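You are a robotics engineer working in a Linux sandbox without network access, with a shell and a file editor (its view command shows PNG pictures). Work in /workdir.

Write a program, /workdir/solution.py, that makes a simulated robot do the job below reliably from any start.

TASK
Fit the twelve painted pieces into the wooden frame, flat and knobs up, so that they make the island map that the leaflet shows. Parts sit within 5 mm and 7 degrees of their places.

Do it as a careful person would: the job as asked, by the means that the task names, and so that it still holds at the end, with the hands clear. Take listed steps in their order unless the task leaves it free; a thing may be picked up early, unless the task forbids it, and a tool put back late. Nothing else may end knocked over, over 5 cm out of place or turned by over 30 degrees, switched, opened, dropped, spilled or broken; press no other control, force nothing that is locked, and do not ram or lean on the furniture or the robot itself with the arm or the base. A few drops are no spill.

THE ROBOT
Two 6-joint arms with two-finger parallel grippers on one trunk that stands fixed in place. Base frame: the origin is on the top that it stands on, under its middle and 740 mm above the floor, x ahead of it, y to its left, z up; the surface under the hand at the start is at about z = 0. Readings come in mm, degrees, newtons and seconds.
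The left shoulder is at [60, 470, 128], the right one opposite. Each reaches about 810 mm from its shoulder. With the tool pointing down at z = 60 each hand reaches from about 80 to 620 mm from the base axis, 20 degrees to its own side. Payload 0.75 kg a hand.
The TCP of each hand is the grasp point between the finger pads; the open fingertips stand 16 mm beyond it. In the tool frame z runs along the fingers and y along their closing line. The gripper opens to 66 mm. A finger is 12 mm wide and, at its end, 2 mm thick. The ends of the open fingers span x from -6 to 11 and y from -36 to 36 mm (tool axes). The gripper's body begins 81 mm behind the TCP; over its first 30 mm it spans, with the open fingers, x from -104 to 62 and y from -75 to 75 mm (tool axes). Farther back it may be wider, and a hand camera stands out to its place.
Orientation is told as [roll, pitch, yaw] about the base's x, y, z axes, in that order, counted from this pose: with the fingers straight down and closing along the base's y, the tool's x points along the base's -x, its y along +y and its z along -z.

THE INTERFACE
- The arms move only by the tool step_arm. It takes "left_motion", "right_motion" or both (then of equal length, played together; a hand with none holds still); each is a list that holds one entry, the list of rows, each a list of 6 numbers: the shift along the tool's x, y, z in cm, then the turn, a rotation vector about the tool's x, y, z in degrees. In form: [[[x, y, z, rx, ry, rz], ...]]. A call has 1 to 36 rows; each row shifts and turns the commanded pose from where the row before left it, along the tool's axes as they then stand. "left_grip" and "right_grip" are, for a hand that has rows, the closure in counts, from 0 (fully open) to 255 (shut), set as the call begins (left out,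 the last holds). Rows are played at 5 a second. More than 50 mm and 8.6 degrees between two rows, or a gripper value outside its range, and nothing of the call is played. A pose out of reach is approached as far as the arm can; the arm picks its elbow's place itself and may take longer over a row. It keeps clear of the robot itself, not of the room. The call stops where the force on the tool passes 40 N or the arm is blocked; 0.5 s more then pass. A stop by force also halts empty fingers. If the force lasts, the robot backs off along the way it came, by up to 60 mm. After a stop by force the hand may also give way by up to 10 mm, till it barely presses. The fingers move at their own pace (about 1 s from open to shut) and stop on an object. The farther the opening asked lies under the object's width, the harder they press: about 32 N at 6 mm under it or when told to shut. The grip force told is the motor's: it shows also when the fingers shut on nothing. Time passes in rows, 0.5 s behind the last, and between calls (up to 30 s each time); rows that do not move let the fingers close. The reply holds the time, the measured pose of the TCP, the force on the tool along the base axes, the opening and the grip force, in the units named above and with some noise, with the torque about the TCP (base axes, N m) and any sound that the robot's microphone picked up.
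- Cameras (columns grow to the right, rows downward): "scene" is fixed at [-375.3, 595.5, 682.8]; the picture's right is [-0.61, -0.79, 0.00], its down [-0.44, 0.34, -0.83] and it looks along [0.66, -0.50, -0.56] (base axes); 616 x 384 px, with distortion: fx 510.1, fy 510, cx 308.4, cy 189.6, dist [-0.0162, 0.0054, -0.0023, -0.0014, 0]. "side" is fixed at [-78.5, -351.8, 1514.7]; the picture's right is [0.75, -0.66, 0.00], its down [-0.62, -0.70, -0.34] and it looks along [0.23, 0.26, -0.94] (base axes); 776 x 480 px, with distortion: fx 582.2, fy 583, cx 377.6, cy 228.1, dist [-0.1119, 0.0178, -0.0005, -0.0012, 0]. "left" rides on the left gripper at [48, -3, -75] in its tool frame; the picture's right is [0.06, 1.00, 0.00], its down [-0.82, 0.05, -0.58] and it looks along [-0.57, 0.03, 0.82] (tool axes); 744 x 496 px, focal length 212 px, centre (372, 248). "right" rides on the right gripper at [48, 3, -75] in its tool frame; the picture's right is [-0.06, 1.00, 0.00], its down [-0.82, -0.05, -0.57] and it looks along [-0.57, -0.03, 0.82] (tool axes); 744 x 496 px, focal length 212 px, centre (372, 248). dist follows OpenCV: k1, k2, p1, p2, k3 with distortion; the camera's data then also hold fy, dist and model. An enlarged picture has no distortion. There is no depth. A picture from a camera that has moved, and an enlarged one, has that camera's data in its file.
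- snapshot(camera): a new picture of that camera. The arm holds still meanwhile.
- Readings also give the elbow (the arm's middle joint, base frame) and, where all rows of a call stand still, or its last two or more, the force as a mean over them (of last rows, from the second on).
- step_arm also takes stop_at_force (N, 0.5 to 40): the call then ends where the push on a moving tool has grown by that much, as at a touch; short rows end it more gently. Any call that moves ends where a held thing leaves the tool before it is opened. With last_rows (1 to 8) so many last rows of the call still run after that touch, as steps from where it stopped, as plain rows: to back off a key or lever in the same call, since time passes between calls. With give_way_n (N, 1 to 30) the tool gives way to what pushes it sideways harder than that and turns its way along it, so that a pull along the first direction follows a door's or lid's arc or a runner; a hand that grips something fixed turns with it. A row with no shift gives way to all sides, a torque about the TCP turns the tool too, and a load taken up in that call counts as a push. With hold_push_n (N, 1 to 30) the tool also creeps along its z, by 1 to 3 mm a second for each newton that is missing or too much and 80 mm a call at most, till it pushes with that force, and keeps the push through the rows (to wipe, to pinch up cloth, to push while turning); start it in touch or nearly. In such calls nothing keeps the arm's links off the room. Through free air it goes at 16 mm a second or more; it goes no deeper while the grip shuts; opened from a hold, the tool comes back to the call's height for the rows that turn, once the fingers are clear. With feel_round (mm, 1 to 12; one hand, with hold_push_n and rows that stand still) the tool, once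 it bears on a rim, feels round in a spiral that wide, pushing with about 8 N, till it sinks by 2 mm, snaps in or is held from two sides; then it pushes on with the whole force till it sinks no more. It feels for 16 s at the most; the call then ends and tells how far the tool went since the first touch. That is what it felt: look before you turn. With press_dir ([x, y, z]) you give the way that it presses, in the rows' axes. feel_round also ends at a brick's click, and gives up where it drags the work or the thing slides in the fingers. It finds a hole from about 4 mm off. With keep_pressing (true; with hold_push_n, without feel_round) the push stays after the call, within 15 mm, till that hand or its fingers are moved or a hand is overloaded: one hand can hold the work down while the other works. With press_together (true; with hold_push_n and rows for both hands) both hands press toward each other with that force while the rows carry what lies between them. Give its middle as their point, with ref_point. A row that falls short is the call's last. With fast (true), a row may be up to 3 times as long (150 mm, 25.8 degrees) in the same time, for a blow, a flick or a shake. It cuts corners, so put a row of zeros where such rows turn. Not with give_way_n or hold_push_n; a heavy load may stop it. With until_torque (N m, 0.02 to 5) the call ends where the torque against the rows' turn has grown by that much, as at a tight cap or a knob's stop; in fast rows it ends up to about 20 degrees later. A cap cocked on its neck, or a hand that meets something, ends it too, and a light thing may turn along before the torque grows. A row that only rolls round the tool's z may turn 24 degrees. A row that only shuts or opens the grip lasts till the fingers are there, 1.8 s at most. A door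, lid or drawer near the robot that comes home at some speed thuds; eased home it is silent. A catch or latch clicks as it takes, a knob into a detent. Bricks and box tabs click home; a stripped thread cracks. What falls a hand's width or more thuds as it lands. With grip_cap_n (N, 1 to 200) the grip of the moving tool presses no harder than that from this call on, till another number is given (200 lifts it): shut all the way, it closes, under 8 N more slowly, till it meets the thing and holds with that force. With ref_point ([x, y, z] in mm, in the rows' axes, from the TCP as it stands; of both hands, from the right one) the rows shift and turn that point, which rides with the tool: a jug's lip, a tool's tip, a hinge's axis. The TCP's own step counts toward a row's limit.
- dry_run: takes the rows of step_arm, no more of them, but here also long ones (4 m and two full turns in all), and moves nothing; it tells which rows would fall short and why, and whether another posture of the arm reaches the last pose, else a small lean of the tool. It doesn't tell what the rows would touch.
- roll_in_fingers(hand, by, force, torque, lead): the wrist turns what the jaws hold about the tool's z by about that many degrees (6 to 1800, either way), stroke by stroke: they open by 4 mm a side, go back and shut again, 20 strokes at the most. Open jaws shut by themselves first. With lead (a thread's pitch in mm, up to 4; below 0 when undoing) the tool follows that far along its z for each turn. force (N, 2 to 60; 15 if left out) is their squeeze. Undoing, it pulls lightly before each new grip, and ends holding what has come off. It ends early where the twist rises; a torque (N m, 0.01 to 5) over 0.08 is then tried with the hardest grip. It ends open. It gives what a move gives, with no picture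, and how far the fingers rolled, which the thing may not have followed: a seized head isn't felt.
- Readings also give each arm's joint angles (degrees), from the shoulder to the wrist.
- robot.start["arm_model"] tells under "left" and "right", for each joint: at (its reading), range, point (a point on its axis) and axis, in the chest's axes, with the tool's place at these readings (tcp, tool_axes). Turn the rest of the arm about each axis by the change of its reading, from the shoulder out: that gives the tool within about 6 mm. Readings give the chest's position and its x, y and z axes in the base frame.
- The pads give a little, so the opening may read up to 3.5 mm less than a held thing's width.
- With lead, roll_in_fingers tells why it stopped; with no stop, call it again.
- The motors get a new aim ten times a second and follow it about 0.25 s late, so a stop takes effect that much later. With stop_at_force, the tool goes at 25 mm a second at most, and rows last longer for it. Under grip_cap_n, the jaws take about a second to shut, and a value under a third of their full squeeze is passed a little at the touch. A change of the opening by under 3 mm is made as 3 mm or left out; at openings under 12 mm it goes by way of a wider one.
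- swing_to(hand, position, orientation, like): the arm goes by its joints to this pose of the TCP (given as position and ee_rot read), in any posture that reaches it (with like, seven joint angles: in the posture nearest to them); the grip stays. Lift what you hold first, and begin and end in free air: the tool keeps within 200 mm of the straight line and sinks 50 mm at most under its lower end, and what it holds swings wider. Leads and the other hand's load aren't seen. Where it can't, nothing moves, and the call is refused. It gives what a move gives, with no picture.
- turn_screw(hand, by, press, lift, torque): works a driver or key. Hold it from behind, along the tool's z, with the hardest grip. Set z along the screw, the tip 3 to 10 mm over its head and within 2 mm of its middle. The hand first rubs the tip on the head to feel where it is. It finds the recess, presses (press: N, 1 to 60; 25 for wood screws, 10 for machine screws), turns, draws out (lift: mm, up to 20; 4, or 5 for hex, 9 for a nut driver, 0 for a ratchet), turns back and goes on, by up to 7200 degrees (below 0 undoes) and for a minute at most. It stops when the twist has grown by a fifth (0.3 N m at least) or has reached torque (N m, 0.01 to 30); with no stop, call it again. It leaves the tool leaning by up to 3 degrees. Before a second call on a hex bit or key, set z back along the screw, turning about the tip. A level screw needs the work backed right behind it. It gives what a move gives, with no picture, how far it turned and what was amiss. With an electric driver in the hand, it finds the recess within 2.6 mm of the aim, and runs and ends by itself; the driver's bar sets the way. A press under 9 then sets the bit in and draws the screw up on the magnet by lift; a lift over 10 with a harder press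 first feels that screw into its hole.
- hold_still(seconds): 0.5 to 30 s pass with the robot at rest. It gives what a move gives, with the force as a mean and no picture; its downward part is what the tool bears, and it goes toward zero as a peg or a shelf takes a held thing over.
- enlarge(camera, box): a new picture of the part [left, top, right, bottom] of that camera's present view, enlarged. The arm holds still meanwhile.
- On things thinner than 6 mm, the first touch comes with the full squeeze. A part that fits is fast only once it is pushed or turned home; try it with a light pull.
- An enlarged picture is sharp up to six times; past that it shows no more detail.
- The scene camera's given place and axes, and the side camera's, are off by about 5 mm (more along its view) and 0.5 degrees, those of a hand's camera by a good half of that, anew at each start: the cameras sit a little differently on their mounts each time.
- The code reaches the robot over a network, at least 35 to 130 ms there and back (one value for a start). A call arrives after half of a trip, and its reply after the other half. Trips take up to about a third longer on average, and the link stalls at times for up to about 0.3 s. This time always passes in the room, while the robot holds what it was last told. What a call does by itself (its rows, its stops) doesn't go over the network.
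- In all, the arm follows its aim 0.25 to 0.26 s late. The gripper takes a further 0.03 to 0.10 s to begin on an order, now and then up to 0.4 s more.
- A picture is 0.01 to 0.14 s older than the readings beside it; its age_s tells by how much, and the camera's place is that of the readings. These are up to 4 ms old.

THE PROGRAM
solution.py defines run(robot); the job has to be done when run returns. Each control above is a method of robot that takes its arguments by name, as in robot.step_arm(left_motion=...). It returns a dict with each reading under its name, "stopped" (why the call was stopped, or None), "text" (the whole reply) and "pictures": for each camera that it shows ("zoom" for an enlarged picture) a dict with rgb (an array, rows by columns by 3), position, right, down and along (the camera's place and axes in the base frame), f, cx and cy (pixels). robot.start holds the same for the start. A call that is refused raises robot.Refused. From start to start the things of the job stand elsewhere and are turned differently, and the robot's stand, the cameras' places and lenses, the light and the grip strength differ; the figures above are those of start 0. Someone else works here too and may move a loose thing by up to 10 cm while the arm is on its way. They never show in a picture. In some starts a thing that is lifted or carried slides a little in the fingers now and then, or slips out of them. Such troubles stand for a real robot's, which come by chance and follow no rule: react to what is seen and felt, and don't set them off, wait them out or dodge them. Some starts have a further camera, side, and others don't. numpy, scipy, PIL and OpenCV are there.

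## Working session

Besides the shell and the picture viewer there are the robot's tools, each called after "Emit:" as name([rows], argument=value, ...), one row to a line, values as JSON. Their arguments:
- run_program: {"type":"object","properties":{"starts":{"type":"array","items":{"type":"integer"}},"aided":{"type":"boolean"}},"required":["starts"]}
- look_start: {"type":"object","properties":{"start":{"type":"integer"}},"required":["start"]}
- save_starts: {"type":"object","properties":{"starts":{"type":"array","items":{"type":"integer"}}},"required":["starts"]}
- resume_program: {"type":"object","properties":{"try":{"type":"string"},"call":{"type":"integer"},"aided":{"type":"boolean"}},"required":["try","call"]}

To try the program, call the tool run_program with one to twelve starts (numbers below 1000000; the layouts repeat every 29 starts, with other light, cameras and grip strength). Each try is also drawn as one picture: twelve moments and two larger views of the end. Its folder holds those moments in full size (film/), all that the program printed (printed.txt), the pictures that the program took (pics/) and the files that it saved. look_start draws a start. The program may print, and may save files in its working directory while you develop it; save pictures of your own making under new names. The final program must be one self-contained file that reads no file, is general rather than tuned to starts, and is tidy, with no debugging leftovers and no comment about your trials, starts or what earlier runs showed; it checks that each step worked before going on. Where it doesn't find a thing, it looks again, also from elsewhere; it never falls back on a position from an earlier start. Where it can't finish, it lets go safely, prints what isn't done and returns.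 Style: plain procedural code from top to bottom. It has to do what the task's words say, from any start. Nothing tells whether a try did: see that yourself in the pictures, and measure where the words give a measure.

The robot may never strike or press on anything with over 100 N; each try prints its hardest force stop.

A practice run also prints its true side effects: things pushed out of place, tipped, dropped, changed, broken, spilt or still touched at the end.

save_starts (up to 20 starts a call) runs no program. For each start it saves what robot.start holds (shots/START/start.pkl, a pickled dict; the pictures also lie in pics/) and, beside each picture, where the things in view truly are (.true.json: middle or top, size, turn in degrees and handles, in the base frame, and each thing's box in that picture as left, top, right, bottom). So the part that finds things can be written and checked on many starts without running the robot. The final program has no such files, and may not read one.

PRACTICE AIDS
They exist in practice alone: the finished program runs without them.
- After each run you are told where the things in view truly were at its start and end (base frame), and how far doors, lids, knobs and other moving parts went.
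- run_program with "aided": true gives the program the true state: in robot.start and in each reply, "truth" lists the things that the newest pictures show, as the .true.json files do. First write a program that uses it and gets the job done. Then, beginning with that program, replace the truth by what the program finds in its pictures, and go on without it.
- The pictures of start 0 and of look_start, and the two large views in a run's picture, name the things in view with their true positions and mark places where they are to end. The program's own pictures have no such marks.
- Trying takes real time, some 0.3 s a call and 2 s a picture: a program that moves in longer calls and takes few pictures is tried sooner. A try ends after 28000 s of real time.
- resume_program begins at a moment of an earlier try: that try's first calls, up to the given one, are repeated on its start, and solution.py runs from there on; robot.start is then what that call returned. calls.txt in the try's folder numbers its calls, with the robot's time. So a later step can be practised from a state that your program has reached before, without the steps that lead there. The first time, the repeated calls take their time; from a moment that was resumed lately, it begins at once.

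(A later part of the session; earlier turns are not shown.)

```bash
cd /workdir && sed -n 420,900p dev/clean.py | cut -c1-160
```

```text
HAND_POINTS = np.concatenate([box_points(box) for box in HAND_BOXES])
FINGER_POINTS = np.array(list(product((-6, 11), (-36, 36), (-30, 16))))
JAW_POINTS = np.r_[FINGER_POINTS, box_points(HAND_BOXES[0])]


def leaflet_distance(job, points):
    x, y, z = apply(inv(job.leaflet), points).T
    lean = np.radians(LEAFLET_LEAN)
    faces = np.array([np.abs(x) - LEAFLET_HALF_WIDTH, z * np.sin(lean) - y * np.cos(lean)])
    return np.maximum(norm(np.maximum(faces, 0), axis=0), z - LEAFLET_HEIGHT)


def clearance(job, arm, tool):
    """How far the arm keeps from tall things, itself and its limits; MARGIN is enough."""
    joints, wrist = joints_for(arm, tool), apply(tool, (0, 0, -HAND))
    to_limits = min(REACH - norm(wrist - arm.shoulder),
                    np.min([joints - JOINT_RANGE[0], JOINT_RANGE[1] - joints]))
    upper_arm = apply(turned("ZY", (joints[0], -joints[1])), (1, 0, 0))
    hand, fingers = apply(tool, HAND_POINTS), apply(tool, FINGER_POINTS)
    forearm = np.linspace(wrist, arm.shoulder + UPPER_ARM * upper_arm, 8)
    points = np.vstack([hand, fingers, forearm, apply(tool, (0, 0, 20))])
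    radii = np.r_[np.zeros(len(hand) + len(fingers)), np.full(8, 45), 38 if arm.piece else 0]
    x, y, z = points.T
    near, jaws = hand - arm.shoulder, apply(tool, JAW_POINTS) - arm.shoulder
    gaps = [np.hypot(x, y) - np.where(z < 70, 45, 28) - radii,             # the pole
            job.wall - x - radii,
            hand[:, 2] - 35,                                               # knobs on the table
            np.maximum(norm(near[:, :2], axis=1) - 70, near[:, 2] - 40),   # the arm's own base
            np.maximum(norm(jaws[:, :2], axis=1) - 96, jaws[:, 2] - 40),
            norm(np.cross(near, upper_arm), axis=1) - 45]
    if job.leaflet is not None:
        gaps.append(leaflet_distance(job, points) - radii)
    return min(MARGIN + to_limits, *(gap.min() for gap in gaps))


def straight_path(arm, start, end):
    """Poses from start to end along a line; the tool turns the way that its joint allows."""
    ends = []
    for tool in (start, end):
        joints = joints_for(arm, tool)
        yaw = joints[0] - joints[5]
        ends.append(np.r_[tool[:3, 3], untwist(tool @ downward(yaw).T)[3:], yaw])
    change = ends[1] - ends[0]
    count = int(max(norm(change[:3]) / 25, norm(change[3:]) / 6)) + 1
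    return [shift(*at[:3]) @ twist(np.r_[0, 0, 0, at[3:6]]) @ downward(at[6])
            for at in np.linspace(*ends, count + 1)[1:]]


def clear_paths(job, arm, start, end):
    """Paths between two poses in free air: straight, or else by way of open ground."""
    margin = min(MARGIN, clearance(job, arm, start), clearance(job, arm, end)) - 3
    height = max(start[2, 3], end[2, 3])
    hubs = [np.array([x, y * arm.sign, height]) for x, y in
            ((200, 150), (260, 260), (340, 380), (460, 420), (140, 230), (300, 60))]
    known = {}

    def leg(a, b):
        key = (a.tobytes(), b.tobytes())
        if key not in known:
            path = straight_path(arm, a, b)
            clear = all(clearance(job, arm, tool) >= margin for tool in path[:-1])
            known[key] = path if clear else None
        return known[key]

    def length(stops):
        return sum(norm(a[:3, 3] - b[:3, 3]) + 30 for a, b in zip(stops, stops[1:]))

    firsts = [[]] + [[pose(start[:3, :3], hub)] for hub in hubs]
    lasts = [[]] + [[pose(end[:3, :3], hub)] for hub in hubs]
    for stops in sorted(([start, *a, *b, end] for a in firsts for b in lasts), key=length):
        if all(leg(a, b) for a, b in zip(stops, stops[1:])):
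            yield [tool for a, b in zip(stops, stops[1:]) for tool in leg(a, b)]


# ---------------------------------------------------------------- moving

def take_reading(arm, reply):
    arm.joints = inverse(arm, read_tool(reply, arm.side))
    arm.gap, arm.posture = reply[arm.side + "_finger_gap"], reply[arm.side + "_joint angles"]


def take_command(job, arm):
    """Command the pose at which the tool stands, so that rows count from a known pose."""
    command = forward(arm, arm.joints)
    angles = Rotation.from_matrix((command @ downward(0).T)[:3, :3]).as_euler("xyz", True)
    usual = np.multiply(arm.posture, (1, 1, 0, 1, 0, 0, 0)) + (0, 0, 0, 0, 0, 90, 0)
    take_reading(arm, job.robot.swing_to(hand=arm.side, position=command[:3, 3].tolist(),
                                         orientation=angles.tolist(), like=usual.tolist()))
    arm.command, arm.halted = command, False


def rows_through(commands):
    return [(untwist(inv(a) @ b) / (10, 10, 10, 1, 1, 1)).tolist()
            for a, b in zip(commands, commands[1:])]


def play(job, arm, commands, grip=None):
    """Send commanded poses as rows, splitting those that are too long."""
    steps = [arm.command]
    for command in commands:
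        start, change = steps[-1], untwist(inv(steps[-1]) @ command)
        count = int(max(norm(change[:3]) / 48, norm(change[3:]) / 8.4)) + 1
        steps += [start @ twist(change * (step + 1) / count) for step in range(count)]
    for first in range(0, len(steps) - 1, 36):
        part = steps[first:first + 37]
        order = {arm.side + "_motion": [rows_through(part)]}
        if grip is not None:
            order[arm.side + "_grip"] = grip
        reply = job.robot.step_arm(**order)
        take_reading(arm, reply)
        arm.command = part[-1]
        if reply["stopped"] or "out of reach" in reply["text"]:
            arm.command, arm.halted = read_tool(reply, arm.side), True
            raise Trouble(f"the {arm.side} arm fell short ({reply['stopped'] or 'out of reach'})")


def rest(job, arm, grip=None):
    play(job, arm, [arm.command], grip)


def commands_for(arm, path):
    """The poses to command so that the joints follow this path of readings."""
    commands = []
    for joints, ways in zip(path, np.sign(np.diff([arm.joints, *path], axis=0))):
        out = norm(forward(arm, joints)[:2, 3] - arm.shoulder[:2])
        lead = (1, out) @ (SAG + ways * FRICTION) + arm.extra_lead
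        commands.append(forward(arm, joints + lead))
    return commands


def follow(job, arm, path, grip=None):
    play(job, arm, commands_for(arm, [joints_for(arm, tool) for tool in path]), grip)


def in_reach(job, arm, path):
    """Whether the robot says that it could follow this path."""
    commands = commands_for(arm, [joints_for(arm, tool) for tool in path])
    some = commands[::-(len(commands) // 36 + 1)][::-1]
    reply = job.robot.dry_run(**{arm.side + "_motion": [rows_through([arm.command, *some])]})
    return "fall short" not in reply["text"]


def route(job, arm, goal, beyond=()):
    """A clear path to the goal that the robot can follow, as well as the poses beyond it."""
    for path in islice(clear_paths(job, arm, tool_pose(arm), goal), 4):
        if in_reach(job, arm, [*path, *beyond]):
            return path
    return None


def travel(job, arm, goal, grip=None):
    path = route(job, arm, goal)
    if path is None:
        raise Trouble(f"no clear way for the {arm.side} arm")
    follow(job, arm, path, grip)


def move_straight(job, arm, goal, grip=None):
    follow(job, arm, straight_path(arm, tool_pose(arm), goal), grip)


def nudge(job, arm, change):
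    """A small move of some joints, which also shows how far their commands have to lead."""
    wanted = arm.joints + change
    play(job, arm, commands_for(arm, [wanted]))
    short = np.clip(wanted - arm.joints, -0.4, 0.4)
    arm.extra_lead = np.clip(arm.extra_lead + 0.5 * short, -0.7, 0.7)


def miss_of(arm, goal, tool):
    """Shift of the fingertips and turn, in base axes, that would take a tool pose to the goal."""
    return np.r_[apply(goal, (0, 0, 20)) - apply(tool, (0, 0, 20)), untwist(goal @ inv(tool))[3:]]


def jacobian(arm):
    tool = tool_pose(arm)
    return np.column_stack([100 * miss_of(arm, tool_pose(arm, arm.joints + step), tool)
                            for step in np.eye(6) / 100])


def miss_after_sink(arm, goal):
    """What would be left of the miss if the shoulder alone took the tool to the goal's height."""
    miss, slope = miss_of(arm, goal, tool_pose(arm)), jacobian(arm)[:, 1]
    return miss - slope * miss[2] / slope[2]


def lined_up(arm, goal, slack, above):
    miss, height = miss_after_sink(arm, goal), tool_pose(arm)[2, 3] - goal[2, 3]
    return (norm(miss[:2]) < slack and abs(miss[5]) < slack and norm(miss[3:5]) < 0.7 + slack
            and -2 < height - above < 4)


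def settle(job, arm, goal, slack, above, tries=25):
    """Bring the tool to where a sink by the shoulder alone, of about `above`, ends within
    `slack` of the goal. Waist, elbow and spin do the fine work, as they stick the least."""
    for _ in range(tries):
        if lined_up(arm, goal, slack, above):
            break
        slopes, miss = jacobian(arm), miss_after_sink(arm, goal)
        height = goal[2, 3] + above - tool_pose(arm)[2, 3]
        change, working, met = np.zeros(6), [0, 1, 2, 5], [0, 1, 2, 5]
        change[working] = np.linalg.solve(slopes[met][:, working], miss[met])
        if norm((miss - slopes @ change)[3:5]) > 0.9:
            change = np.linalg.solve(slopes, miss)
        change[1] += height / slopes[2, 1]
        effects = np.abs(change) * np.maximum(norm(slopes[:2], axis=0), np.abs(slopes[5]))
        needless = effects < 0.45 * slack
        needless[1] = -3 < change[1] * slopes[2, 1] < 1.2
        nudge(job, arm, np.where(needless, 0, change))


def sink(job, arm, z, slack=0.8):
    """Lower the tool to this height by the shoulder alone; returns how far it stays above."""
    extra_lead = arm.extra_lead
    for _ in range(4):
        above = tool_pose(arm)[2, 3] - z
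        if above < slack:
            break
        nudge(job, arm, -np.eye(6)[1] * above / jacobian(arm)[2, 1])
    arm.extra_lead = extra_lead
    return tool_pose(arm)[2, 3] - z


def park(job, arm):
    tool = tool_pose(arm)
    goal = shift(310, 440 * arm.sign, 215) @ downward(-10 * arm.sign)
    if norm(goal[:3, 3] - tool[:3, 3]) > 30:
        travel(job, arm, goal)


def turn_to(job, arm):
    """Give this arm the middle of the table."""
    for other in job.arms:
        if other is not arm:
            park(job, other)


def take_view(job, arm, target, distance, yaw, pitches=(0, 15, 30, 45)):
    """Bring the camera to where it sees the target clear of the fingers, as near to this yaw
    as there is room for; returns whether it got there."""
    turn_to(job, arm)
    target_in_tool = arm.mount[:3, 3] + distance * np.array([-0.1, 0, 0.995])
    options = sorted(product(range(-180, 180, 15), pitches), key=lambda o: abs(o[0]) + 2.7 * o[1])
    views = (shift(*target) @ downward(yaw + turn, pitch) @ shift(*-target_in_tool)
             for turn, pitch in options)
    roomy = (view for view in views if view[2, 3] > 85 and clearance(job, arm, view) > MARGIN + 8)
    for view in islice(roomy, 4):
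        path = route(job, arm, view)
        if path is not None:
            follow(job, arm, path, WIDE)
            return True
    return False


# ---------------------------------------------------------------- pictures

def project(picture, points):
    local = apply(inv(picture.camera), points)
    return local[..., :2] / np.maximum(local[..., 2:], 1.0) * picture.focal + picture.centre


def blank_out(picture, corners):
    cv2.fillPoly(picture.rgb, [np.round(corners).astype(np.int32)], (np.nan,) * 3)


def take_picture(job, arm, box=None):
    """A picture from the hand, with the table's colour as 1 and the fingers blanked out."""
    if box is None:
        reply = job.robot.snapshot(camera=arm.side)
    else:
        reply = job.robot.enlarge(camera=arm.side, box=[int(edge) for edge in box])
    shot = next(iter(reply["pictures"].values()))
    tool, half = tool_pose(arm), arm.gap / 2
    picture = SimpleNamespace(
        raw=shot["rgb"], rgb=(shot["rgb"] / arm.tint).astype(np.float32), camera=tool @ arm.mount,
        focal=shot["f"], centre=np.array([shot["cx"], shot["cy"]]) - 0.5)
    inner = half - 2 if arm.piece is None else 0
    finger = np.array([(-140, inner), (9.5, inner), (9.5, half + 3), (-13, 2.2 * half + 58),
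                       (-13, 3000), (-3000, 3000)])
    fingers = raised(np.r_[finger, finger[::-1] * (1, -1)], FINGERTIP[2])
    blank_out(picture, project(picture, apply(tool, fingers)))
    return picture


def close_up(job, arm, whole, point=None):
    """An enlarged picture of a piece at this point, or else of the view's middle."""
    middle, half = np.array([372, 150]), 110
    if point is not None:
        middle = project(whole, point)
        half = np.clip(52 * whole.focal / apply(inv(whole.camera), point)[2], 42, 110)
    half = np.array([1.5 * half, half])
    middle = np.clip(middle, half, np.array(whole.rgb.shape[1::-1]) - half)
    return take_picture(job, arm, np.r_[middle - half, middle + half])


def look(job, arm, close_to=None):
    """The whole view and a close-up, of a piece with this pose if one is given."""
    rest(job, arm)
    whole = take_picture(job, arm)
    return [whole, close_up(job, arm, whole, None if close_to is None else close_to[:3, 3])]


def sample(picture, points):
    """The colours at a two-dimensional array of points; NaN where they are out of sight."""
    return cv2.remap(picture.rgb, project(picture, points).astype(np.float32), None,
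                     cv2.INTER_LINEAR, borderValue=(np.nan,) * 3)


def colour_layers(picture, plane, points):
    """Two hues, the shade against the surroundings, and their sum of squares, over a grid."""
    colours = np.mean([sample(picture, apply(plane, raised(points + corner, 0)))
                       for corner in rectangle(CELL / 4)], axis=0)
    red, green, blue = np.moveaxis(np.log(colours + 0.04), -1, 0)
    seen = np.isfinite(green).astype(np.float32)
    around = cv2.blur(np.nan_to_num(green), (25, 25)) / (cv2.blur(seen, (25, 25)) + 1e-6)
    layers = np.nan_to_num([red - green, blue - green, np.clip(green - around, -0.5, 0.5) / 2])
    return np.dstack([*layers, (layers ** 2).sum(axis=0)]).astype(np.float32)


def best_match(layers, points, patterns):
    """Score and pose on the plane of the best of these patterns, which are keyed by yaw."""
    best = (-np.inf, None)
    for yaw, pattern in patterns.items():
        _, score, _, (column, row) = cv2.minMaxLoc(cv2.matchTemplate(layers, pattern, cv2.TM_CCORR))
        if score > best[0]:
            x, y = points[row + pattern.shape[0] // 2, column + pattern.shape[1] // 2]
            best = (score, planar(x, y, yaw))
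    return best


def edge_offsets(picture, marks, body, reach):
    """For each mark: how far along its normal the picture shows the edge, whether the mark is
    in sight, whether an edge was found, and a pixel's size there."""
    points, normals = marks[:, :3], marks[:, 3:6]
    pixel = np.maximum(apply(inv(picture.camera) @ body, points)[:, 2], 1) / picture.focal
    spacing = np.maximum(reach / 8, pixel / 2)
    steps = spacing[:, None] * np.arange(-11, 12)
    colours = sample(picture, apply(body, points[:, None] + steps[..., None] * normals[:, None]))
    profile = (colours * marks[:, None, 6:9]).sum(-1) / (colours.mean(axis=(1, 2))[:, None] + 0.05)
    eye = apply(inv(body), picture.camera[:3, 3])
    walled = (marks[:, 9] > 0) & (((eye - points) * normals).sum(-1) > 0)
    in_sight = np.isfinite(profile).all(axis=1) & ~walled
    fall = -gaussian_filter1d(np.nan_to_num(profile), 1.5, axis=1, order=1, mode="nearest")
    rows, peak = np.arange(len(marks)), fall[:, 3:-3].argmax(axis=1) + 3
    before, at, after = (fall[rows, peak + step] for step in (-1, 0, 1))
    found = in_sight & (at > 0.012) & (at >= before) & (at >= after)
    between = 0.5 * (before - after) / np.minimum(before - 2 * at + after, -1e-9)
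    return steps[rows, peak] + np.clip(between, -1, 1) * spacing, in_sight, found, pixel


def fit(pictures, marks, body, spread, reaches):
    """Refine a body's pose until its marks lie on edges, searching less far in each round.
    `spread` is how far the first guess may be off in each of the body's six freedoms."""
    guess, prior = body, np.diag(1 / np.maximum(spread, 1e-3) ** 2.0)
    for reach in reaches:
        slopes, offsets, weights, in_sight = [], [], [], 0
        for picture in pictures:
            offset, seen, found, pixel = edge_offsets(picture, marks, body, reach)
            points, normals = marks[found, :3], marks[found, 3:6]
            rays = points - apply(inv(body), picture.camera[:3, 3])
            pulls = normals - np.outer((normals * rays).sum(-1) / rays[:, 2], (0, 0, 1))
            slopes.append(np.c_[pulls, np.radians(np.cross(points, pulls))])
            offsets.append(offset[found])
            weights.append(1 / (0.5 + (2 * pixel[found]) ** 2))
            in_sight += seen.sum()
        slopes, offsets, weights = map(np.concatenate, (slopes, offsets, weights))
        change, drift = np.zeros(6), untwist(inv(guess) @ body)
        for _ in range(6):
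            trust = weights / (1 + ((offsets - slopes @ change) / (reach / 3)) ** 2) ** 2
            information = (slopes.T * trust) @ slopes + prior
            change = np.linalg.solve(information, (slopes.T * trust) @ offsets - prior @ drift)
        body = body @ twist(change)
    agreeing = np.sum(np.abs(offsets - slopes @ change) < 0.4)
    return SimpleNamespace(pose=body, covariance=inv(information), count=agreeing,
                           share=agreeing / max(in_sight, 1))


def agrees(seen, share, count=40):
    """Whether a fit has this share of the marks in sight on edges, and enough of them."""
    return seen.share > share and seen.count > count


def learn_paint_marks(picture, piece, body):
    """Marks on the sharp edges within a piece's painting, from a close picture of it."""
    step = 0.25
    points = grid(*[np.arange(-45, 45, step)] * 2)
    colours = sample(picture, apply(body, raised(points, THICKNESS)))
    eye = apply(inv(body), picture.camera[:3, 3])
    knob_top = -eye[:2] * 20 / (eye[2] - 28)
    usable = outside_by(piece.outline, points) < -2.5
    for part in np.linspace(0, 1, 5):
        usable &= norm(points - part * knob_top, axis=-1) > 10.5
    usable &= cv2.erode(np.isfinite(colours[..., 0]).astype(np.uint8), np.ones((15, 15))) > 0
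    colours = cv2.GaussianBlur(np.nan_to_num(colours), (0, 0), 1.2)
    slopes = np.stack(np.gradient(colours, axis=(1, 0)), axis=-1)
    slopes /= colours.mean(axis=-1)[..., None, None] + 0.05
    strength = norm(slopes, axis=(2, 3))
    crest = usable & (strength > 0.04) & (strength >= cv2.dilate(strength, np.ones((1, 5)))) | \
        usable & (strength > 0.04) & (strength >= cv2.dilate(strength, np.ones((5, 1))))
    _, spaced = np.unique(np.floor(points[crest]), axis=0, return_index=True)
    contrasts, _, normals = np.linalg.svd(slopes[crest][spaced])
    marks = make_marks(points[crest][spaced], THICKNESS, normals[:, 0], -contrasts[..., 0])
    offsets, _, found, _ = edge_offsets(picture, marks, body, 0.7)
    marks[:, :3] += offsets[:, None] * marks[:, 3:6]
    return marks[found & (np.abs(offsets) < 0.3)]


# ---------------------------------------------------------------- the frame and the calibration

def measure_tint(job, arm):
    """The table's colour in this camera, from the table below the parked hand."""
    picture = take_picture(job, arm)
    table = raised(grid(np.arange(190, 380, 4), np.arange(200, 520, 4) * arm.sign), 0)
    arm.tint = arm.tint * np.nanmedian(sample(picture, table), axis=(0, 1))


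def match_frame(picture):
    points = grid(np.arange(-60, 680, CELL), np.arange(-450, 450, CELL))
    layers = colour_layers(picture, shift(z=RIM_TOP), points)
    return best_match(layers, points, {yaw: frame_pattern(yaw) for yaw in range(-120, -59, 3)})


def sight_frame(pictures, guess):
    """The frame's pose from its rim alone and a rough guess, or None."""
    seen = fit(pictures, rim_marks(), guess, np.array([30, 30, 20, 5, 5, 5]), (14, 9, 5, 2.5, 1.2))
    return seen if agrees(seen, 0.7, 150) else None


def find_frame(job, arm):
    """Search the table for the frame; its rough place goes to job.frame."""
    for x, y, distance in ((290, 50, 400), (290, -20, 420), (200, 30, 380), (380, 60, 380)):
        target = (x, y * arm.sign, RIM_TOP)
        if not take_view(job, arm, target, distance, -90 * arm.sign, (15, 30)):
            continue
        pictures = look(job, arm)
        seen = sight_frame(pictures, match_frame(pictures[0])[1])
        if seen:
            job.frame = levelled(seen.pose, 0)
            return pictures, seen
    raise Trouble(f"the {arm.side} hand does not see the frame")


def find_fingertips(arm, pictures):
    """The directions in which the camera sees the corners of the open fingers."""
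    picture, rays = pictures[0], []
    bright = np.max([cv2.blur(each.raw / arm.tint, (3, 3)).mean(axis=-1) for each in pictures], 0)
    for side in (-1, 1):
        corner = apply(inv(arm.given_mount), FINGERTIP * (1, side, 1))
        half = int(0.11 * picture.focal)
        first = (corner[:2] / corner[2] * picture.focal + picture.centre - half).astype(int)
        window = bright[first[1]:first[1] + 2 * half, first[0]:first[0] + 2 * half]
        rows, columns = np.nonzero(window < np.percentile(window, (3, 70)).mean())
        tip = np.argmax(-0.83 * rows - 0.55 * side * columns)
        rays.append((first + (columns[tip], rows[tip]) - picture.centre) / picture.focal)
    arm.fingertips = np.array(rays)


def add_sighting(job, arm, picture, seen):
    """Refit both arms' joint offsets and camera mounts to all sightings of the frame."""
    covariance = seen.covariance + np.diag([0.3, 0.3, 0.3, 0.1, 0.1, 0.1]) ** 2
    arm.sightings.append((arm.joints, inv(seen.pose) @ picture.camera,
                          inv(np.linalg.cholesky(covariance))))
    spread = np.repeat([2.5, 2.5, 2.0, 3.5, 0.4], 3)

    def residuals(unknowns):
        job.frame, found = planar(*unknowns[-3:]), []
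        for each, errors in zip(job.arms, unknowns[:-3].reshape(2, -1)):
            each.joint_error, each.base_error = errors[:6], errors[6:9]
            each.mount = each.given_mount @ twist(errors[9:])
            found.append(errors / spread)
            for joints, camera, weight in each.sightings:
                frame = tool_pose(each, joints) @ each.mount @ inv(camera)
                found.append(weight @ untwist(inv(frame) @ job.frame))
            if each.fingertips is not None:
                tips = apply(inv(each.mount), FINGERTIP * [(1, -1, 1), (1, 1, 1)])
                found.append((tips[:, :2] / tips[:, 2:] - each.fingertips).ravel() / 0.004)
        return np.concatenate(found)

    first = np.r_[job.errors, job.frame[:2, 3], heading(job.frame)]
    best = least_squares(residuals, first, loss="soft_l1", f_scale=2, max_nfev=20).x
    job.errors = best[:-3]
```

```bash
cd /workdir && sed -n 900,1520p dev/clean.py | cut -c1-160
```

```text
    job.errors = best[:-3]
    residuals(best)


def calibrate(job, arm):
    """Look at the frame in several postures, to learn where the hand and its camera truly are."""
    pictures, seen = find_frame(job, arm)
    add_sighting(job, arm, pictures[0], seen)
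    job.wall, job.leaflet = job.frame[0, 3] + WALL_BEHIND_FRAME, job.frame @ shift(y=115)
    close_ups = [pictures[1]]
    for x, y, distance, yaw in ((60, 0, 250, 0), (85, -55, 170, 120), (85, 55, 160, 200),
                                (20, -60, 190, -110), (10, 60, 170, -40), (70, -50, 150, 40)):
        target = apply(job.frame, (-x * arm.sign, y, RIM_TOP))
        if not take_view(job, arm, target, distance, -yaw * arm.sign):
            continue
        pictures = look(job, arm)
        close_ups.append(pictures[1])
        find_fingertips(arm, close_ups)
        seen = sight_frame(pictures, job.frame)
        if seen:
            add_sighting(job, arm, pictures[0], seen)
    if len(arm.sightings) < 4:
        raise Trouble(f"the {arm.side} hand saw too little of the frame")


def find_leaflet(job, arm):
    """Find the leaflet by its pictures of the map, so as to keep clear of it."""
    pattern, points = {0: leaflet_pattern()}, centred_grid(380, 66) + (0, 69)
    for aside, distance in ((30, 330), (110, 380), (-40, 380)):
        target = apply(job.frame, (-aside * arm.sign, 190, 60))
        if not take_view(job, arm, target, distance, heading(job.frame) + 90, (30, 45)):
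            continue
        rest(job, arm)
        picture, found = take_picture(job, arm), []
        for behind, yaw in product(range(104, 220, 4), range(-10, 11, 2)):
            foot = job.frame @ planar(0, behind, yaw)
            layers = colour_layers(picture, foot @ turned("X", 90 - LEAFLET_LEAN), points)
            score, place = best_match(layers, points, pattern)
            found.append((score, foot @ shift(place[0, 3])))
        score, foot = max(found, key=lambda each: each[0])
        if score > 0.25:
            job.leaflet = foot
            return
    raise Trouble("the leaflet is not in sight")


# ---------------------------------------------------------------- finding pieces

LEANS = [turned("ZXZ", (way, lean, -way))
         for lean, step in ((0, 360), (20, 60), (38, 36)) for way in range(0, 360, step)]
LEANING_SPREAD = np.array([8, 8, 14, 15, 15, 10])


def ground_at(job, point):
    """The height at which a piece would lie here."""
    outside = outside_by(rectangle(FRAME_HALF), apply(inv(job.frame), point)[:2])
    return FLOOR if outside < 0 else 0.0


def fit_piece(pictures, piece, guesses, spread, reach):
    """The best fit of a piece from some guesses, one of which should be within `reach`."""
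    starts = list(guesses)
    for guess, marks in product(guesses, (piece.edge_marks, all_marks(piece))):
        starts.append(fit(pictures, marks, guess, spread, reach * np.array([1, 0.7, 0.45])).pose)
    return max((fit(pictures, all_marks(piece), start, spread, (1.6, 1.0, 0.7))
                for start in starts), key=lambda each: each.count)


def fit_loose(picture, piece, guess):
    """The pose of a piece that lies about, level with the guess if the picture allows it."""
    seen = fit_piece([picture], piece, [guess], np.array([8, 8, 1.5, 0.5, 0.5, 10]), 6)
    if not agrees(seen, 0.88):
        leaning = fit_piece([picture], piece, [guess], LEANING_SPREAD, 6)
        if agrees(leaning, max(0.8, seen.share + 0.05)):
            if tilt(leaning.pose) > 4.5 or not agrees(seen, 0.76):
                seen = leaning
    return seen.pose if agrees(seen, 0.76) else None


def fit_fallen(picture, piece, middles):
    """The best fit of a piece that may lean any way, with its top near one of these points."""
    points, matches = centred_grid(75, 75), []
    for middle, lean in product(middles, LEANS):
        plane = shift(*middle) @ lean
        score, place = best_match(colour_layers(picture, plane, points), points, piece.patterns)
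        matches.append((-score, plane @ place @ shift(z=-THICKNESS)))
    guesses = [guess for _, guess in by_cost(matches)[:5]]
    return fit_piece([picture], piece, guesses, LEANING_SPREAD, 6)


def identify(job, picture, near):
    """Tell which loose piece a close picture shows near this point, and note its pose."""
    ground, points = ground_at(job, near), centred_grid(75, 75) + near[:2]
    layers = colour_layers(picture, shift(z=ground + THICKNESS), points)
    matches = [(*best_match(layers, points, piece.patterns), piece)
               for piece in job.pieces if piece.seat is None]
    _, place, piece = max(matches, key=lambda each: each[0])
    seen = fit_loose(picture, piece, shift(z=ground) @ place)
    if seen is not None:
        piece.pose = seen


def candidates(job, picture):
    """The points at which a picture shows something like a missing piece, the likeliest first."""
    points = grid(np.arange(-170, job.wall + 60, CELL), np.arange(-780, 780, CELL))
    layers = colour_layers(picture, shift(z=THICKNESS), points)
    eye = picture.camera[:3, 3]
    painted = (layers[..., 0] < -0.12) & (layers[..., 3] > 0.1)
    painted &= norm(points - eye[:2], axis=-1) < 1.6 * eye[2]
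    patches = cv2.morphologyEx(painted.astype(np.uint8), cv2.MORPH_CLOSE, np.ones((5, 5)))
    found = []
    for left, top, width, height, area in cv2.connectedComponentsWithStats(patches)[2][1:]:
        middle = raised(points[top + height // 2, left + width // 2], THICKNESS)
        if area < 50 or leaflet_distance(job, np.linspace(eye, middle, 30)).min() <= 0:
            continue
        window = np.s_[max(top - 17, 0):top + height + 17, max(left - 17, 0):left + width + 17]
        if min(layers[window].shape[:2]) < 34:
            continue
        for piece in missing(job):
            score, place = best_match(layers[window], points[window], piece.patterns)
            top_middle = raised(place[:2, 3], THICKNESS)
            z = ground_at(job, top_middle)
            x, y, _ = top_middle + (eye - top_middle) * z / (eye[2] - THICKNESS)
            if score > 0.45:
                found.append((score, np.array([x, y, z])))
    return [point for _, point in sorted(found, key=lambda each: -each[0])]


def spot_pieces(job, arm):
    """Note where the missing pieces lie that the camera sees from here; returns its picture."""
    rest(job, arm)
    whole, tried = take_picture(job, arm), []
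    for point in candidates(job, whole):
        known = [piece.pose[:3, 3] for piece in loose(job)]
        known += [apply(job.frame, piece.seat[:3, 3]) for piece in seated(job)]
        if missing(job) and all(norm(point[:2] - at[:2]) > 20 for at in known + tried):
            tried.append(point)
            identify(job, close_up(job, arm, whole, point), point)
    return whole


def loose(job):
    return [piece for piece in job.pieces if piece.pose is not None]


def seated(job):
    return [piece for piece in job.pieces if piece.seat is not None]


def missing(job):
    return [piece for piece in job.pieces if piece.pose is None and piece.seat is None]


def astray_on_frame(job):
    return [piece for piece in loose(job) if ground_at(job, piece.pose[:3, 3])]


def search_near(job, piece):
    """Look from several sides where a piece was lost: it may have been moved, or have fallen
    and lean on something."""
    x, y = piece.last_near
    around = raised(grid(*[(-45, 0, 45)] * 2).reshape(-1, 2) + (x, y), FLOOR + 2 * THICKNESS)
    for yaw, arm in product((0, 100, -100), job.arms):
        if piece.pose is not None or y * arm.sign < -60:
            continue
        if take_view(job, arm, (x, y, 0), 270, -yaw * arm.sign):
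            whole = spot_pieces(job, arm)
            if piece.pose is None:
                top = apply(fit_fallen(whole, piece, around).pose, (0, 0, THICKNESS))
                seen = fit_fallen(close_up(job, arm, whole, top), piece, [top])
                piece.pose = seen.pose if agrees(seen, 0.76) else None


def survey(job):
    """Look for the missing pieces all over the table, and then again from other sides."""
    views = []
    for sign in (1, -1) if job.arms[0].joints[0] < -30 else (-1, 1):
        views += [(x, y * sign, 320, 0) for x, y in
                  ((150, 60), (40, 260), (175, 320), (315, 340), (455, 360), (590, 390))]
    for sign in (-1, 1):
        views += [(x, y * sign, 300, 90) for x, y in
                  ((480, 560), (240, 560), (480, 420), (230, 380), (480, 280), (150, 220), (260, 70))]
    for x, y, distance, yaw in views:
        if not missing(job):
            return
        arm = job.arms[0] if y > 0 else job.arms[1]
        if take_view(job, arm, (x, y, 0), distance, -yaw * arm.sign):
            spot_pieces(job, arm)


# ---------------------------------------------------------------- planning

def grasp_pose(yaw, pitch):
    """The tool's pose in the axes of a piece that it holds by the knob."""
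    return shift(z=18.5 + 0.1 * abs(pitch)) @ downward(yaw, pitch) @ shift(z=-10)


GRASPS = [(grasp_pose(yaw, pitch), (pitch / 12) ** 2)
          for pitch in (0, 12, -12, 24, -24, 36) for yaw in range(0, 360, 10)]


def lifted(place):
    """Where a piece is carried above this place, and away from an arm's base or the pole."""
    above = levelled(place, max(CARRY_HEIGHT, place[2, 3] + 35))
    for foot, distance in ((SHOULDER, 160), (SHOULDER * (1, -1, 1), 160), (np.zeros(3), 110)):
        out = place[:2, 3] - foot[:2]
        above[:2, 3] += out * max(distance / norm(out) - 1, 0)
    return above


def home_of(piece):
    return shift(*piece.knob, FLOOR)


def awkwardness(job, arm, place, grasp):
    """The cost of working at a piece's place with this grasp; infinite without room for it."""
    room = np.inf
    for tool in (place @ grasp, lifted(place) @ grasp):
        room = min(room, clearance(job, arm, tool) - MARGIN)
        if room < 3:
            return np.inf
    return 20 / room + (joints_for(arm, tool)[5] / 150) ** 2


def ranked_grasps(job, place, to_fit=None):
    """(cost, arm, grasp) for all ways to hold a piece at this place, the best first. For
    fitting, the camera should be on the side of the frame's middle and the elbow well bent."""
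    found = []
    for arm, (grasp, cost) in product(job.arms, GRASPS):
        cost += awkwardness(job, arm, place, grasp)
        if to_fit is not None:
            cost += norm(to_fit.knob + 60 * grasp[:2, 0]) / 60
            cost += (max(75 - joints_for(arm, place @ grasp)[2], 0) / 12) ** 2
            cost += sum(3 for used in to_fit.failed_grasps if used[:3, 0] @ grasp[:3, 0] > 0.8)
        found.append((cost, arm, grasp))
    return by_cost(found)


def tray_gaps(job, piece, places):
    """The room that a piece would have at these poses in the frame, to the rim and all in it."""
    outlines = laid_out(piece.outline, places)
    gaps = [-outside_by(rectangle(FRAME_HALF - RIM_WIDTH), outlines).max(-1)]
    gaps += [separation(outlines, laid_out(other.outline, other.seat)) for other in seated(job)]
    gaps += [separation(outlines, laid_out(other.outline, inv(job.frame) @ other.pose))
             for other in astray_on_frame(job) if other is not piece]
    return np.min(gaps, axis=0)


def free_spots(job, piece):
    """Poses on the table and on the frame's bare floor where a piece can be put down."""
    points = grid(np.arange(50, 460, 20), np.arange(-400, 401, 20)).reshape(-1, 2)
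    spots = np.array([shift(*point, ground_at(job, (*point, 0))) for point in points])
    spots = spots[(norm(points, axis=1) > 100) & (leaflet_distance(job, spots[:, :3, 3]) > 60)]
    spots = np.concatenate([spots @ turned("Z", yaw) for yaw in range(0, 360, 30)])
    outlines = laid_out(piece.outline, spots)
    beside_frame = separation(outlines, laid_out(rectangle(FRAME_HALF), job.frame)) > 10
    free = beside_frame | (tray_gaps(job, piece, inv(job.frame) @ spots) > 6)
    for other in loose(job):
        if other is not piece:
            free &= separation(outlines, laid_out(other.outline, other.pose)) > 15
    return spots[free]


def relays(job, piece, picks, fits):
    """Some ways to get a piece to its place with a stop on the way."""
    spots, found = free_spots(job, piece), []
    for (pick_cost, arm, grasp), (fit_cost, taker, regrasp) in product(picks, fits):
        stretch = np.array([norm((spots @ each @ shift(z=-HAND))[:, :3, 3] - hand.shoulder, axis=1)
                            for hand, each in ((arm, grasp), (taker, regrasp))])
        for spot in spots[np.argsort(np.abs(stretch - 400).max(axis=0))[:24:4]]:
            cost = awkwardness(job, arm, spot, grasp) + awkwardness(job, taker, spot, regrasp)
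            found.append((pick_cost + fit_cost + cost + RELAY_COST / 2, arm, grasp, spot))
    return found


def moves_for(job, piece):
    """(cost, arm, grasp, spot) for a piece's next move, the best first: straight into the frame,
    with no spot, or to a spot from where the other hand or another grasp gets it there."""
    fits = ranked_grasps(job, job.frame @ home_of(piece), piece)
    direct = by_cost((cost + awkwardness(job, arm, piece.pose, grasp), arm, grasp, None)
                     for cost, arm, grasp in fits)
    easy = [move for move in direct if move[0] < fits[0][0] + RELAY_COST]
    yield from easy
    picks, fits = ranked_grasps(job, piece.pose)[:45], fits[:45]
    for first in range(3):
        some = relays(job, piece, picks[first::3], fits[::len(fits) // 16 + 1])
        yield from by_cost(direct[len(easy):] + some)


def plan(job, piece):
    """(arm, grasp, spot) for the best move whose pick-up the robot says it can make."""
    refused = set()
    for _, arm, grasp, spot in moves_for(job, piece):
        if (arm.side, id(grasp)) not in refused:
            turn_to(job, arm)
            if route(job, arm, lifted(piece.pose) @ grasp, [piece.pose @ grasp]):
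                return arm, grasp, spot
            refused.add((arm.side, id(grasp)))
    raise Trouble(f"neither hand gets {piece.name} to its place")


def entry_of(job, piece):
    """The pose near its place at which a piece drops into the frame most easily, and the room
    that it has there."""
    steps = np.arange(-5, 5.1, 0.2)
    shifts = np.array([shift(x, y) for x, y in product(steps, steps)])
    places = np.concatenate([shifts @ home_of(piece) @ turned("Z", yaw)
                             for yaw in np.arange(-2, 2.1, 0.5)])
    gaps = tray_gaps(job, piece, places)
    astray = norm(places[:, :2, 3] - piece.knob, axis=1) + 100 * np.abs(places[:, 1, 0])
    best = np.argmax(np.minimum(gaps, 2.5) - 0.05 * astray)
    return places[best], gaps[best]


# ---------------------------------------------------------------- measuring at the frame

def holds_knob(arm):
    return 7 < arm.gap < 17


def see_hold(job, arm, pictures):
    """Measure how the piece sits in the fingers and blank it out of the pictures; returns
    whether it was seen there."""
    piece, tool = arm.piece, tool_pose(arm)
    for swing in (0, 12, -12, 25, -25):
        guess = tool @ shift(z=10) @ turned("Y", swing) @ shift(z=-10) @ arm.hold
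        seen = fit_piece(pictures, piece, [guess], np.array([3, 3, 3, 4, 4, 6]), 4)
        if agrees(seen, 0.6):
            arm.hold = inv(tool) @ seen.pose
            corners = np.r_[raised(piece.outline, -1), raised(piece.outline, THICKNESS + 1)]
            for picture in pictures:
                shadow = project(picture, apply(seen.pose, corners)).astype(np.float32)
                blank_out(picture, cv2.convexHull(shadow)[:, 0])
            return True
    return False


def check_hold(job, arm):
    """Pictures past the held piece, after making sure of how it is held."""
    pictures = look(job, arm, tool_pose(arm) @ arm.hold)
    if not (holds_knob(arm) and see_hold(job, arm, pictures)):
        raise Trouble(f"{arm.piece.name} is not held by its knob")
    return pictures


def see_tray(job, pictures):
    """The frame's pose; the seats of the pieces in it are brought up to date. In a direction
    in which little of the rim shows, the pieces tell where the frame is."""
    rim = fit(pictures, rim_marks(), job.frame, np.array([2, 2, 0.7, 0.2, 0.2, 0.7]),
              (6, 3.5, 2, 1.2))
    if not agrees(rim, 0.4, 60):
        raise Trouble("the frame is not where it was")
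    tray, found = rim.pose, []
    for piece in seated(job):
        seen = fit(pictures, all_marks(piece), tray @ piece.seat,
                   np.array([1.5, 1.5, 0, 0, 0, 1.5]), (3.5, 2, 1.2, 0.7))
        if agrees(seen, 0.6):
            found.append((piece, seen.pose))
    if found:
        drift = np.median([(inv(tray) @ place - piece.seat)[:2, 3] for piece, place in found], 0)
        middle = np.mean([piece.seat[:3, 3] for piece, _ in found], axis=0) + (0, 0, THICKNESS)
        slopes = np.c_[np.eye(3), np.radians(np.cross(middle, np.eye(3)))][:2]
        doubt = slopes @ rim.covariance @ slopes.T + 0.3 ** 2 * np.eye(2)
        tray = tray @ twist(rim.covariance @ slopes.T @ np.linalg.solve(doubt, drift))
    for piece, place in found:
        piece.seat = levelled(inv(tray) @ place, FLOOR)
    job.frame = levelled(tray, 0)
    return tray


def see_work(job, arm):
    """Measure the held piece and the frame; returns the frame's pose as seen from here."""
    return see_tray(job, check_hold(job, arm))


def highest_corner(piece, place):
    """How far the underside of a piece with this pose in the frame rises above the floor."""
    return apply(place, raised(piece.outline, 0))[:, 2].max() - FLOOR


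def lies_home(piece, seat):
    """Whether a piece with this pose in the frame lies flat at its place."""
    return (tilt(seat) < 4.5 and highest_corner(piece, seat) < 4.5
            and norm(seat[:2, 3] - piece.knob) < 4.5 and abs(heading(seat)) < 5)


def inspect(job, arm, piece):
    """Check that a piece lies flat at its place; one that does not counts as loose again."""
    guess, piece.seat = piece.seat, None
    piece.last_near = (job.frame @ guess)[:2, 3]
    pictures = look(job, arm, job.frame @ guess)
    tray = see_tray(job, pictures)
    seen = fit_piece(pictures[1:], piece, [tray @ guess], np.array([4, 4, 5, 8, 8, 6]), 4)
    if not agrees(seen, 0.6):
        return
    if lies_home(piece, inv(tray) @ seen.pose):
        flat = fit(pictures[1:], all_marks(piece), tray @ levelled(inv(tray) @ seen.pose, FLOOR),
                   np.array([2, 2, 0.5, 0.3, 0.3, 2]), (1.5, 1.0, 0.7))
        piece.seat = levelled(inv(tray) @ flat.pose, FLOOR)
    else:
        piece.pose = seen.pose


def review(job):
    """Inspect every piece in the frame."""
    for arm in job.arms:
        half = [piece for piece in seated(job) if piece.knob[0] * arm.sign < 0]
        middle = apply(job.frame, (-50 * arm.sign, 0, RIM_TOP))
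        if half and not take_view(job, arm, middle, 200, 0):
            raise Trouble(f"the {arm.side} hand has no view of the frame")
        for piece in half:
            inspect(job, arm, piece)


# ---------------------------------------------------------------- handling pieces

def find_again(job, arm, piece, grasp):
    """Look at a piece from just above; returns whether it still lies about where it was."""
    expected = piece.pose
    travel(job, arm, lifted(expected) @ grasp, WIDE)
    picture = look(job, arm, expected)[1]
    piece.pose, piece.last_near = fit_loose(picture, piece, expected), expected[:2, 3]
    if piece.pose is None:
        identify(job, picture, expected[:3, 3])
    if piece.pose is None or norm(untwist(inv(expected) @ piece.pose)) > 12:
        return False
    if piece.paint_marks is None:
        piece.paint_marks = learn_paint_marks(picture, piece, piece.pose)
    return True


def pick(job, arm, piece, grasp):
    place, piece.pose = piece.pose, None
    goal = place @ grasp
    move_straight(job, arm, shift(z=12) @ goal, AJAR)
    settle(job, arm, goal, 1.0, above=10)
    if not lined_up(arm, goal, 2.5, 10) or sink(job, arm, goal[2, 3]) > 4:
        raise Trouble(f"the {arm.side} hand does not get to {piece.name}")
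    rest(job, arm, SHUT)
    arm.piece, arm.hold = piece, inv(tool_pose(arm)) @ place
    move_straight(job, arm, lifted(place) @ grasp)
    check_hold(job, arm)


def let_go(job, arm):
    """Open the fingers and draw them up; returns where the piece was left."""
    tool = tool_pose(arm)
    place, arm.piece = tool @ arm.hold, None
    rest(job, arm, AJAR)
    move_straight(job, arm, shift(*(lifted(place) - place)[:3, 3]) @ tool)
    rest(job, arm, WIDE)
    return place


def put_down(job, arm, spot):
    piece = arm.piece
    travel(job, arm, lifted(spot) @ inv(arm.hold))
    see_hold(job, arm, look(job, arm, tool_pose(arm) @ arm.hold))
    goal = spot @ inv(arm.hold)
    move_straight(job, arm, shift(z=HOVER + 3) @ goal)
    settle(job, arm, goal, 1.5, above=HOVER)
    sink(job, arm, goal[2, 3] - 0.5)
    piece.pose = levelled(let_go(job, arm), spot[2, 3])


def dip_into_gap(job, arm):
    """Line the held piece up with its gap and lower it half way in; returns the frame's pose,
    or None if the piece caught on an edge."""
    piece = arm.piece
    for attempt in range(6):
        tray = see_work(job, arm)
        entry, room = entry_of(job, piece)
        slack = np.clip(0.35 * room, 0.25, 0.8)
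        goal = tray @ shift(z=ENTRY) @ entry @ inv(arm.hold)
        if attempt and lined_up(arm, goal, 1.4 * slack, HOVER - ENTRY):
            break
        settle(job, arm, goal, slack, above=HOVER - ENTRY)
    sink(job, arm, goal[2, 3] - ENTRY + DIP)
    tray = see_work(job, arm)
    reached = inv(tray) @ tool_pose(arm) @ arm.hold
    return tray if highest_corner(piece, reached) < THICKNESS - 1.5 else None


def slide_home(job, arm, tray):
    """Slide the dipped piece to its place and lower it; returns whether it came to the floor."""
    goal = tray @ shift(*arm.piece.packing) @ home_of(arm.piece) @ inv(arm.hold)
    extra_lead = arm.extra_lead
    settle(job, arm, goal, 0.35, above=DIP - 1, tries=6)
    arm.extra_lead = extra_lead
    return sink(job, arm, goal[2, 3] - 0.5) < 3


def fit_in(job, arm):
    """Carry the held piece to the frame and leave it at its place."""
    piece = arm.piece
    travel(job, arm, lifted(job.frame @ home_of(piece)) @ inv(arm.hold))
    see_work(job, arm)
    for _ in range(4):
        over_gap = job.frame @ shift(z=HOVER + 3) @ entry_of(job, piece)[0]
        move_straight(job, arm, over_gap @ inv(arm.hold))
        tray = dip_into_gap(job, arm)
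        if tray is not None and slide_home(job, arm, tray):
            break
    else:
        raise Trouble(f"{piece.name} does not go into its gap")
    piece.seat = levelled(inv(tray) @ let_go(job, arm), FLOOR)
    inspect(job, arm, piece)
    if piece.seat is None:
        raise Trouble(f"{piece.name} does not lie flat at its place")


def free_hand(job, arm):
    """Lift the hand clear of whatever it was at, and put down what it still holds."""
    tool, piece = tool_pose(arm), arm.piece
    if tool[2, 3] < CARRY_HEIGHT + 15:
        move_straight(job, arm, shift(z=CARRY_HEIGHT + 25 - tool[2, 3]) @ tool)
    if arm.halted:
        take_command(job, arm)
    if piece is None:
        return
    if arm.gap < 3:
        piece.last_near, arm.piece = tool[:2, 3], None
        return
    spots = free_spots(job, piece)
    for spot in spots[np.argsort(norm(spots[:, :2, 3] - piece.last_near, axis=1))]:
        grasp = inv(arm.hold)
        if (awkwardness(job, arm, spot, grasp) < 2
                and route(job, arm, lifted(spot) @ grasp, [spot @ grasp])):
            put_down(job, arm, spot)
            return
    raise Trouble(f"no spot to put {piece.name} down")


# ---------------------------------------------------------------- the job

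def begin(robot):
    return SimpleNamespace(
        robot=robot, arms=[make_arm(robot.start, "left", 1), make_arm(robot.start, "right", -1)],
        pieces=[make_piece(index) for index in ORDER],
        frame=None, leaflet=None, wall=np.inf, errors=np.zeros(30),
        ready=False,    # the arms' errors, the frame's place and the leaflet's are known
        upset=True,     # the hands and the frame have to be seen to before the next move
        vain_surveys=0, done=False)


def take_stock(job):
    """Free the hands and learn how things stand, at the beginning and after any trouble."""
    for arm in job.arms:
        free_hand(job, arm)
    if job.ready:
        find_frame(job, job.arms[0])
        return
    for arm in job.arms:
        park(job, arm)
    for arm in job.arms:
        if len(arm.sightings) < 4:
            measure_tint(job, arm)
            calibrate(job, arm)
    find_leaflet(job, job.arms[1])
    job.ready = True


def move_piece(job, piece):
    """One move of a piece: into the frame, or to a spot on its way there."""
    arm, grasp, spot = plan(job, piece)
    piece.failed_grasps.append(grasp)
    if find_again(job, arm, piece, grasp):
        pick(job, arm, piece, grasp)
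        if spot is None:
            fit_in(job, arm)
        else:
            put_down(job, arm, spot)
    piece.failed_grasps.pop()


def next_step(job):
    """Move the first loose piece on; when none is left, make sure that all lie in place."""
    if job.upset:
        take_stock(job)
    for piece in missing(job):
        if piece.last_near is not None:
            search_near(job, piece)
    if missing(job) and (job.vain_surveys < 2 or not loose(job)):
        survey(job)
        job.vain_surveys += bool(missing(job))
    if job.upset and not (missing(job) or astray_on_frame(job)):
        review(job)
    job.upset = False
    if loose(job):
        move_piece(job, loose(job)[0])
    elif not missing(job):
        review(job)
        job.done = len(seated(job)) == len(job.pieces)


def attempt(job, step, *arguments):
    """Run a step; returns whether it went without trouble."""
    try:
        step(job, *arguments)
    except (Trouble, job.robot.Refused) as trouble:
        print(f"Trouble: {trouble}")
        job.upset = True
        return False
    return True


def run(robot):
    job, troubles = begin(robot), 0
    for _ in range(MOST_STEPS):
        troubles += not attempt(job, next_step)
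        if job.done or troubles == MOST_TROUBLES or job.vain_surveys == MOST_VAIN_SURVEYS:
            break
    for arm in job.arms:
        attempt(job, free_hand, arm)
        attempt(job, park, arm)
    undone = [piece.name for piece in job.pieces if piece.seat is None]
    if job.done:
        print("All twelve pieces lie in place.")
    else:
        print("Not fitted: " + ", ".join(undone) if undone else "The last check was not made.")
```

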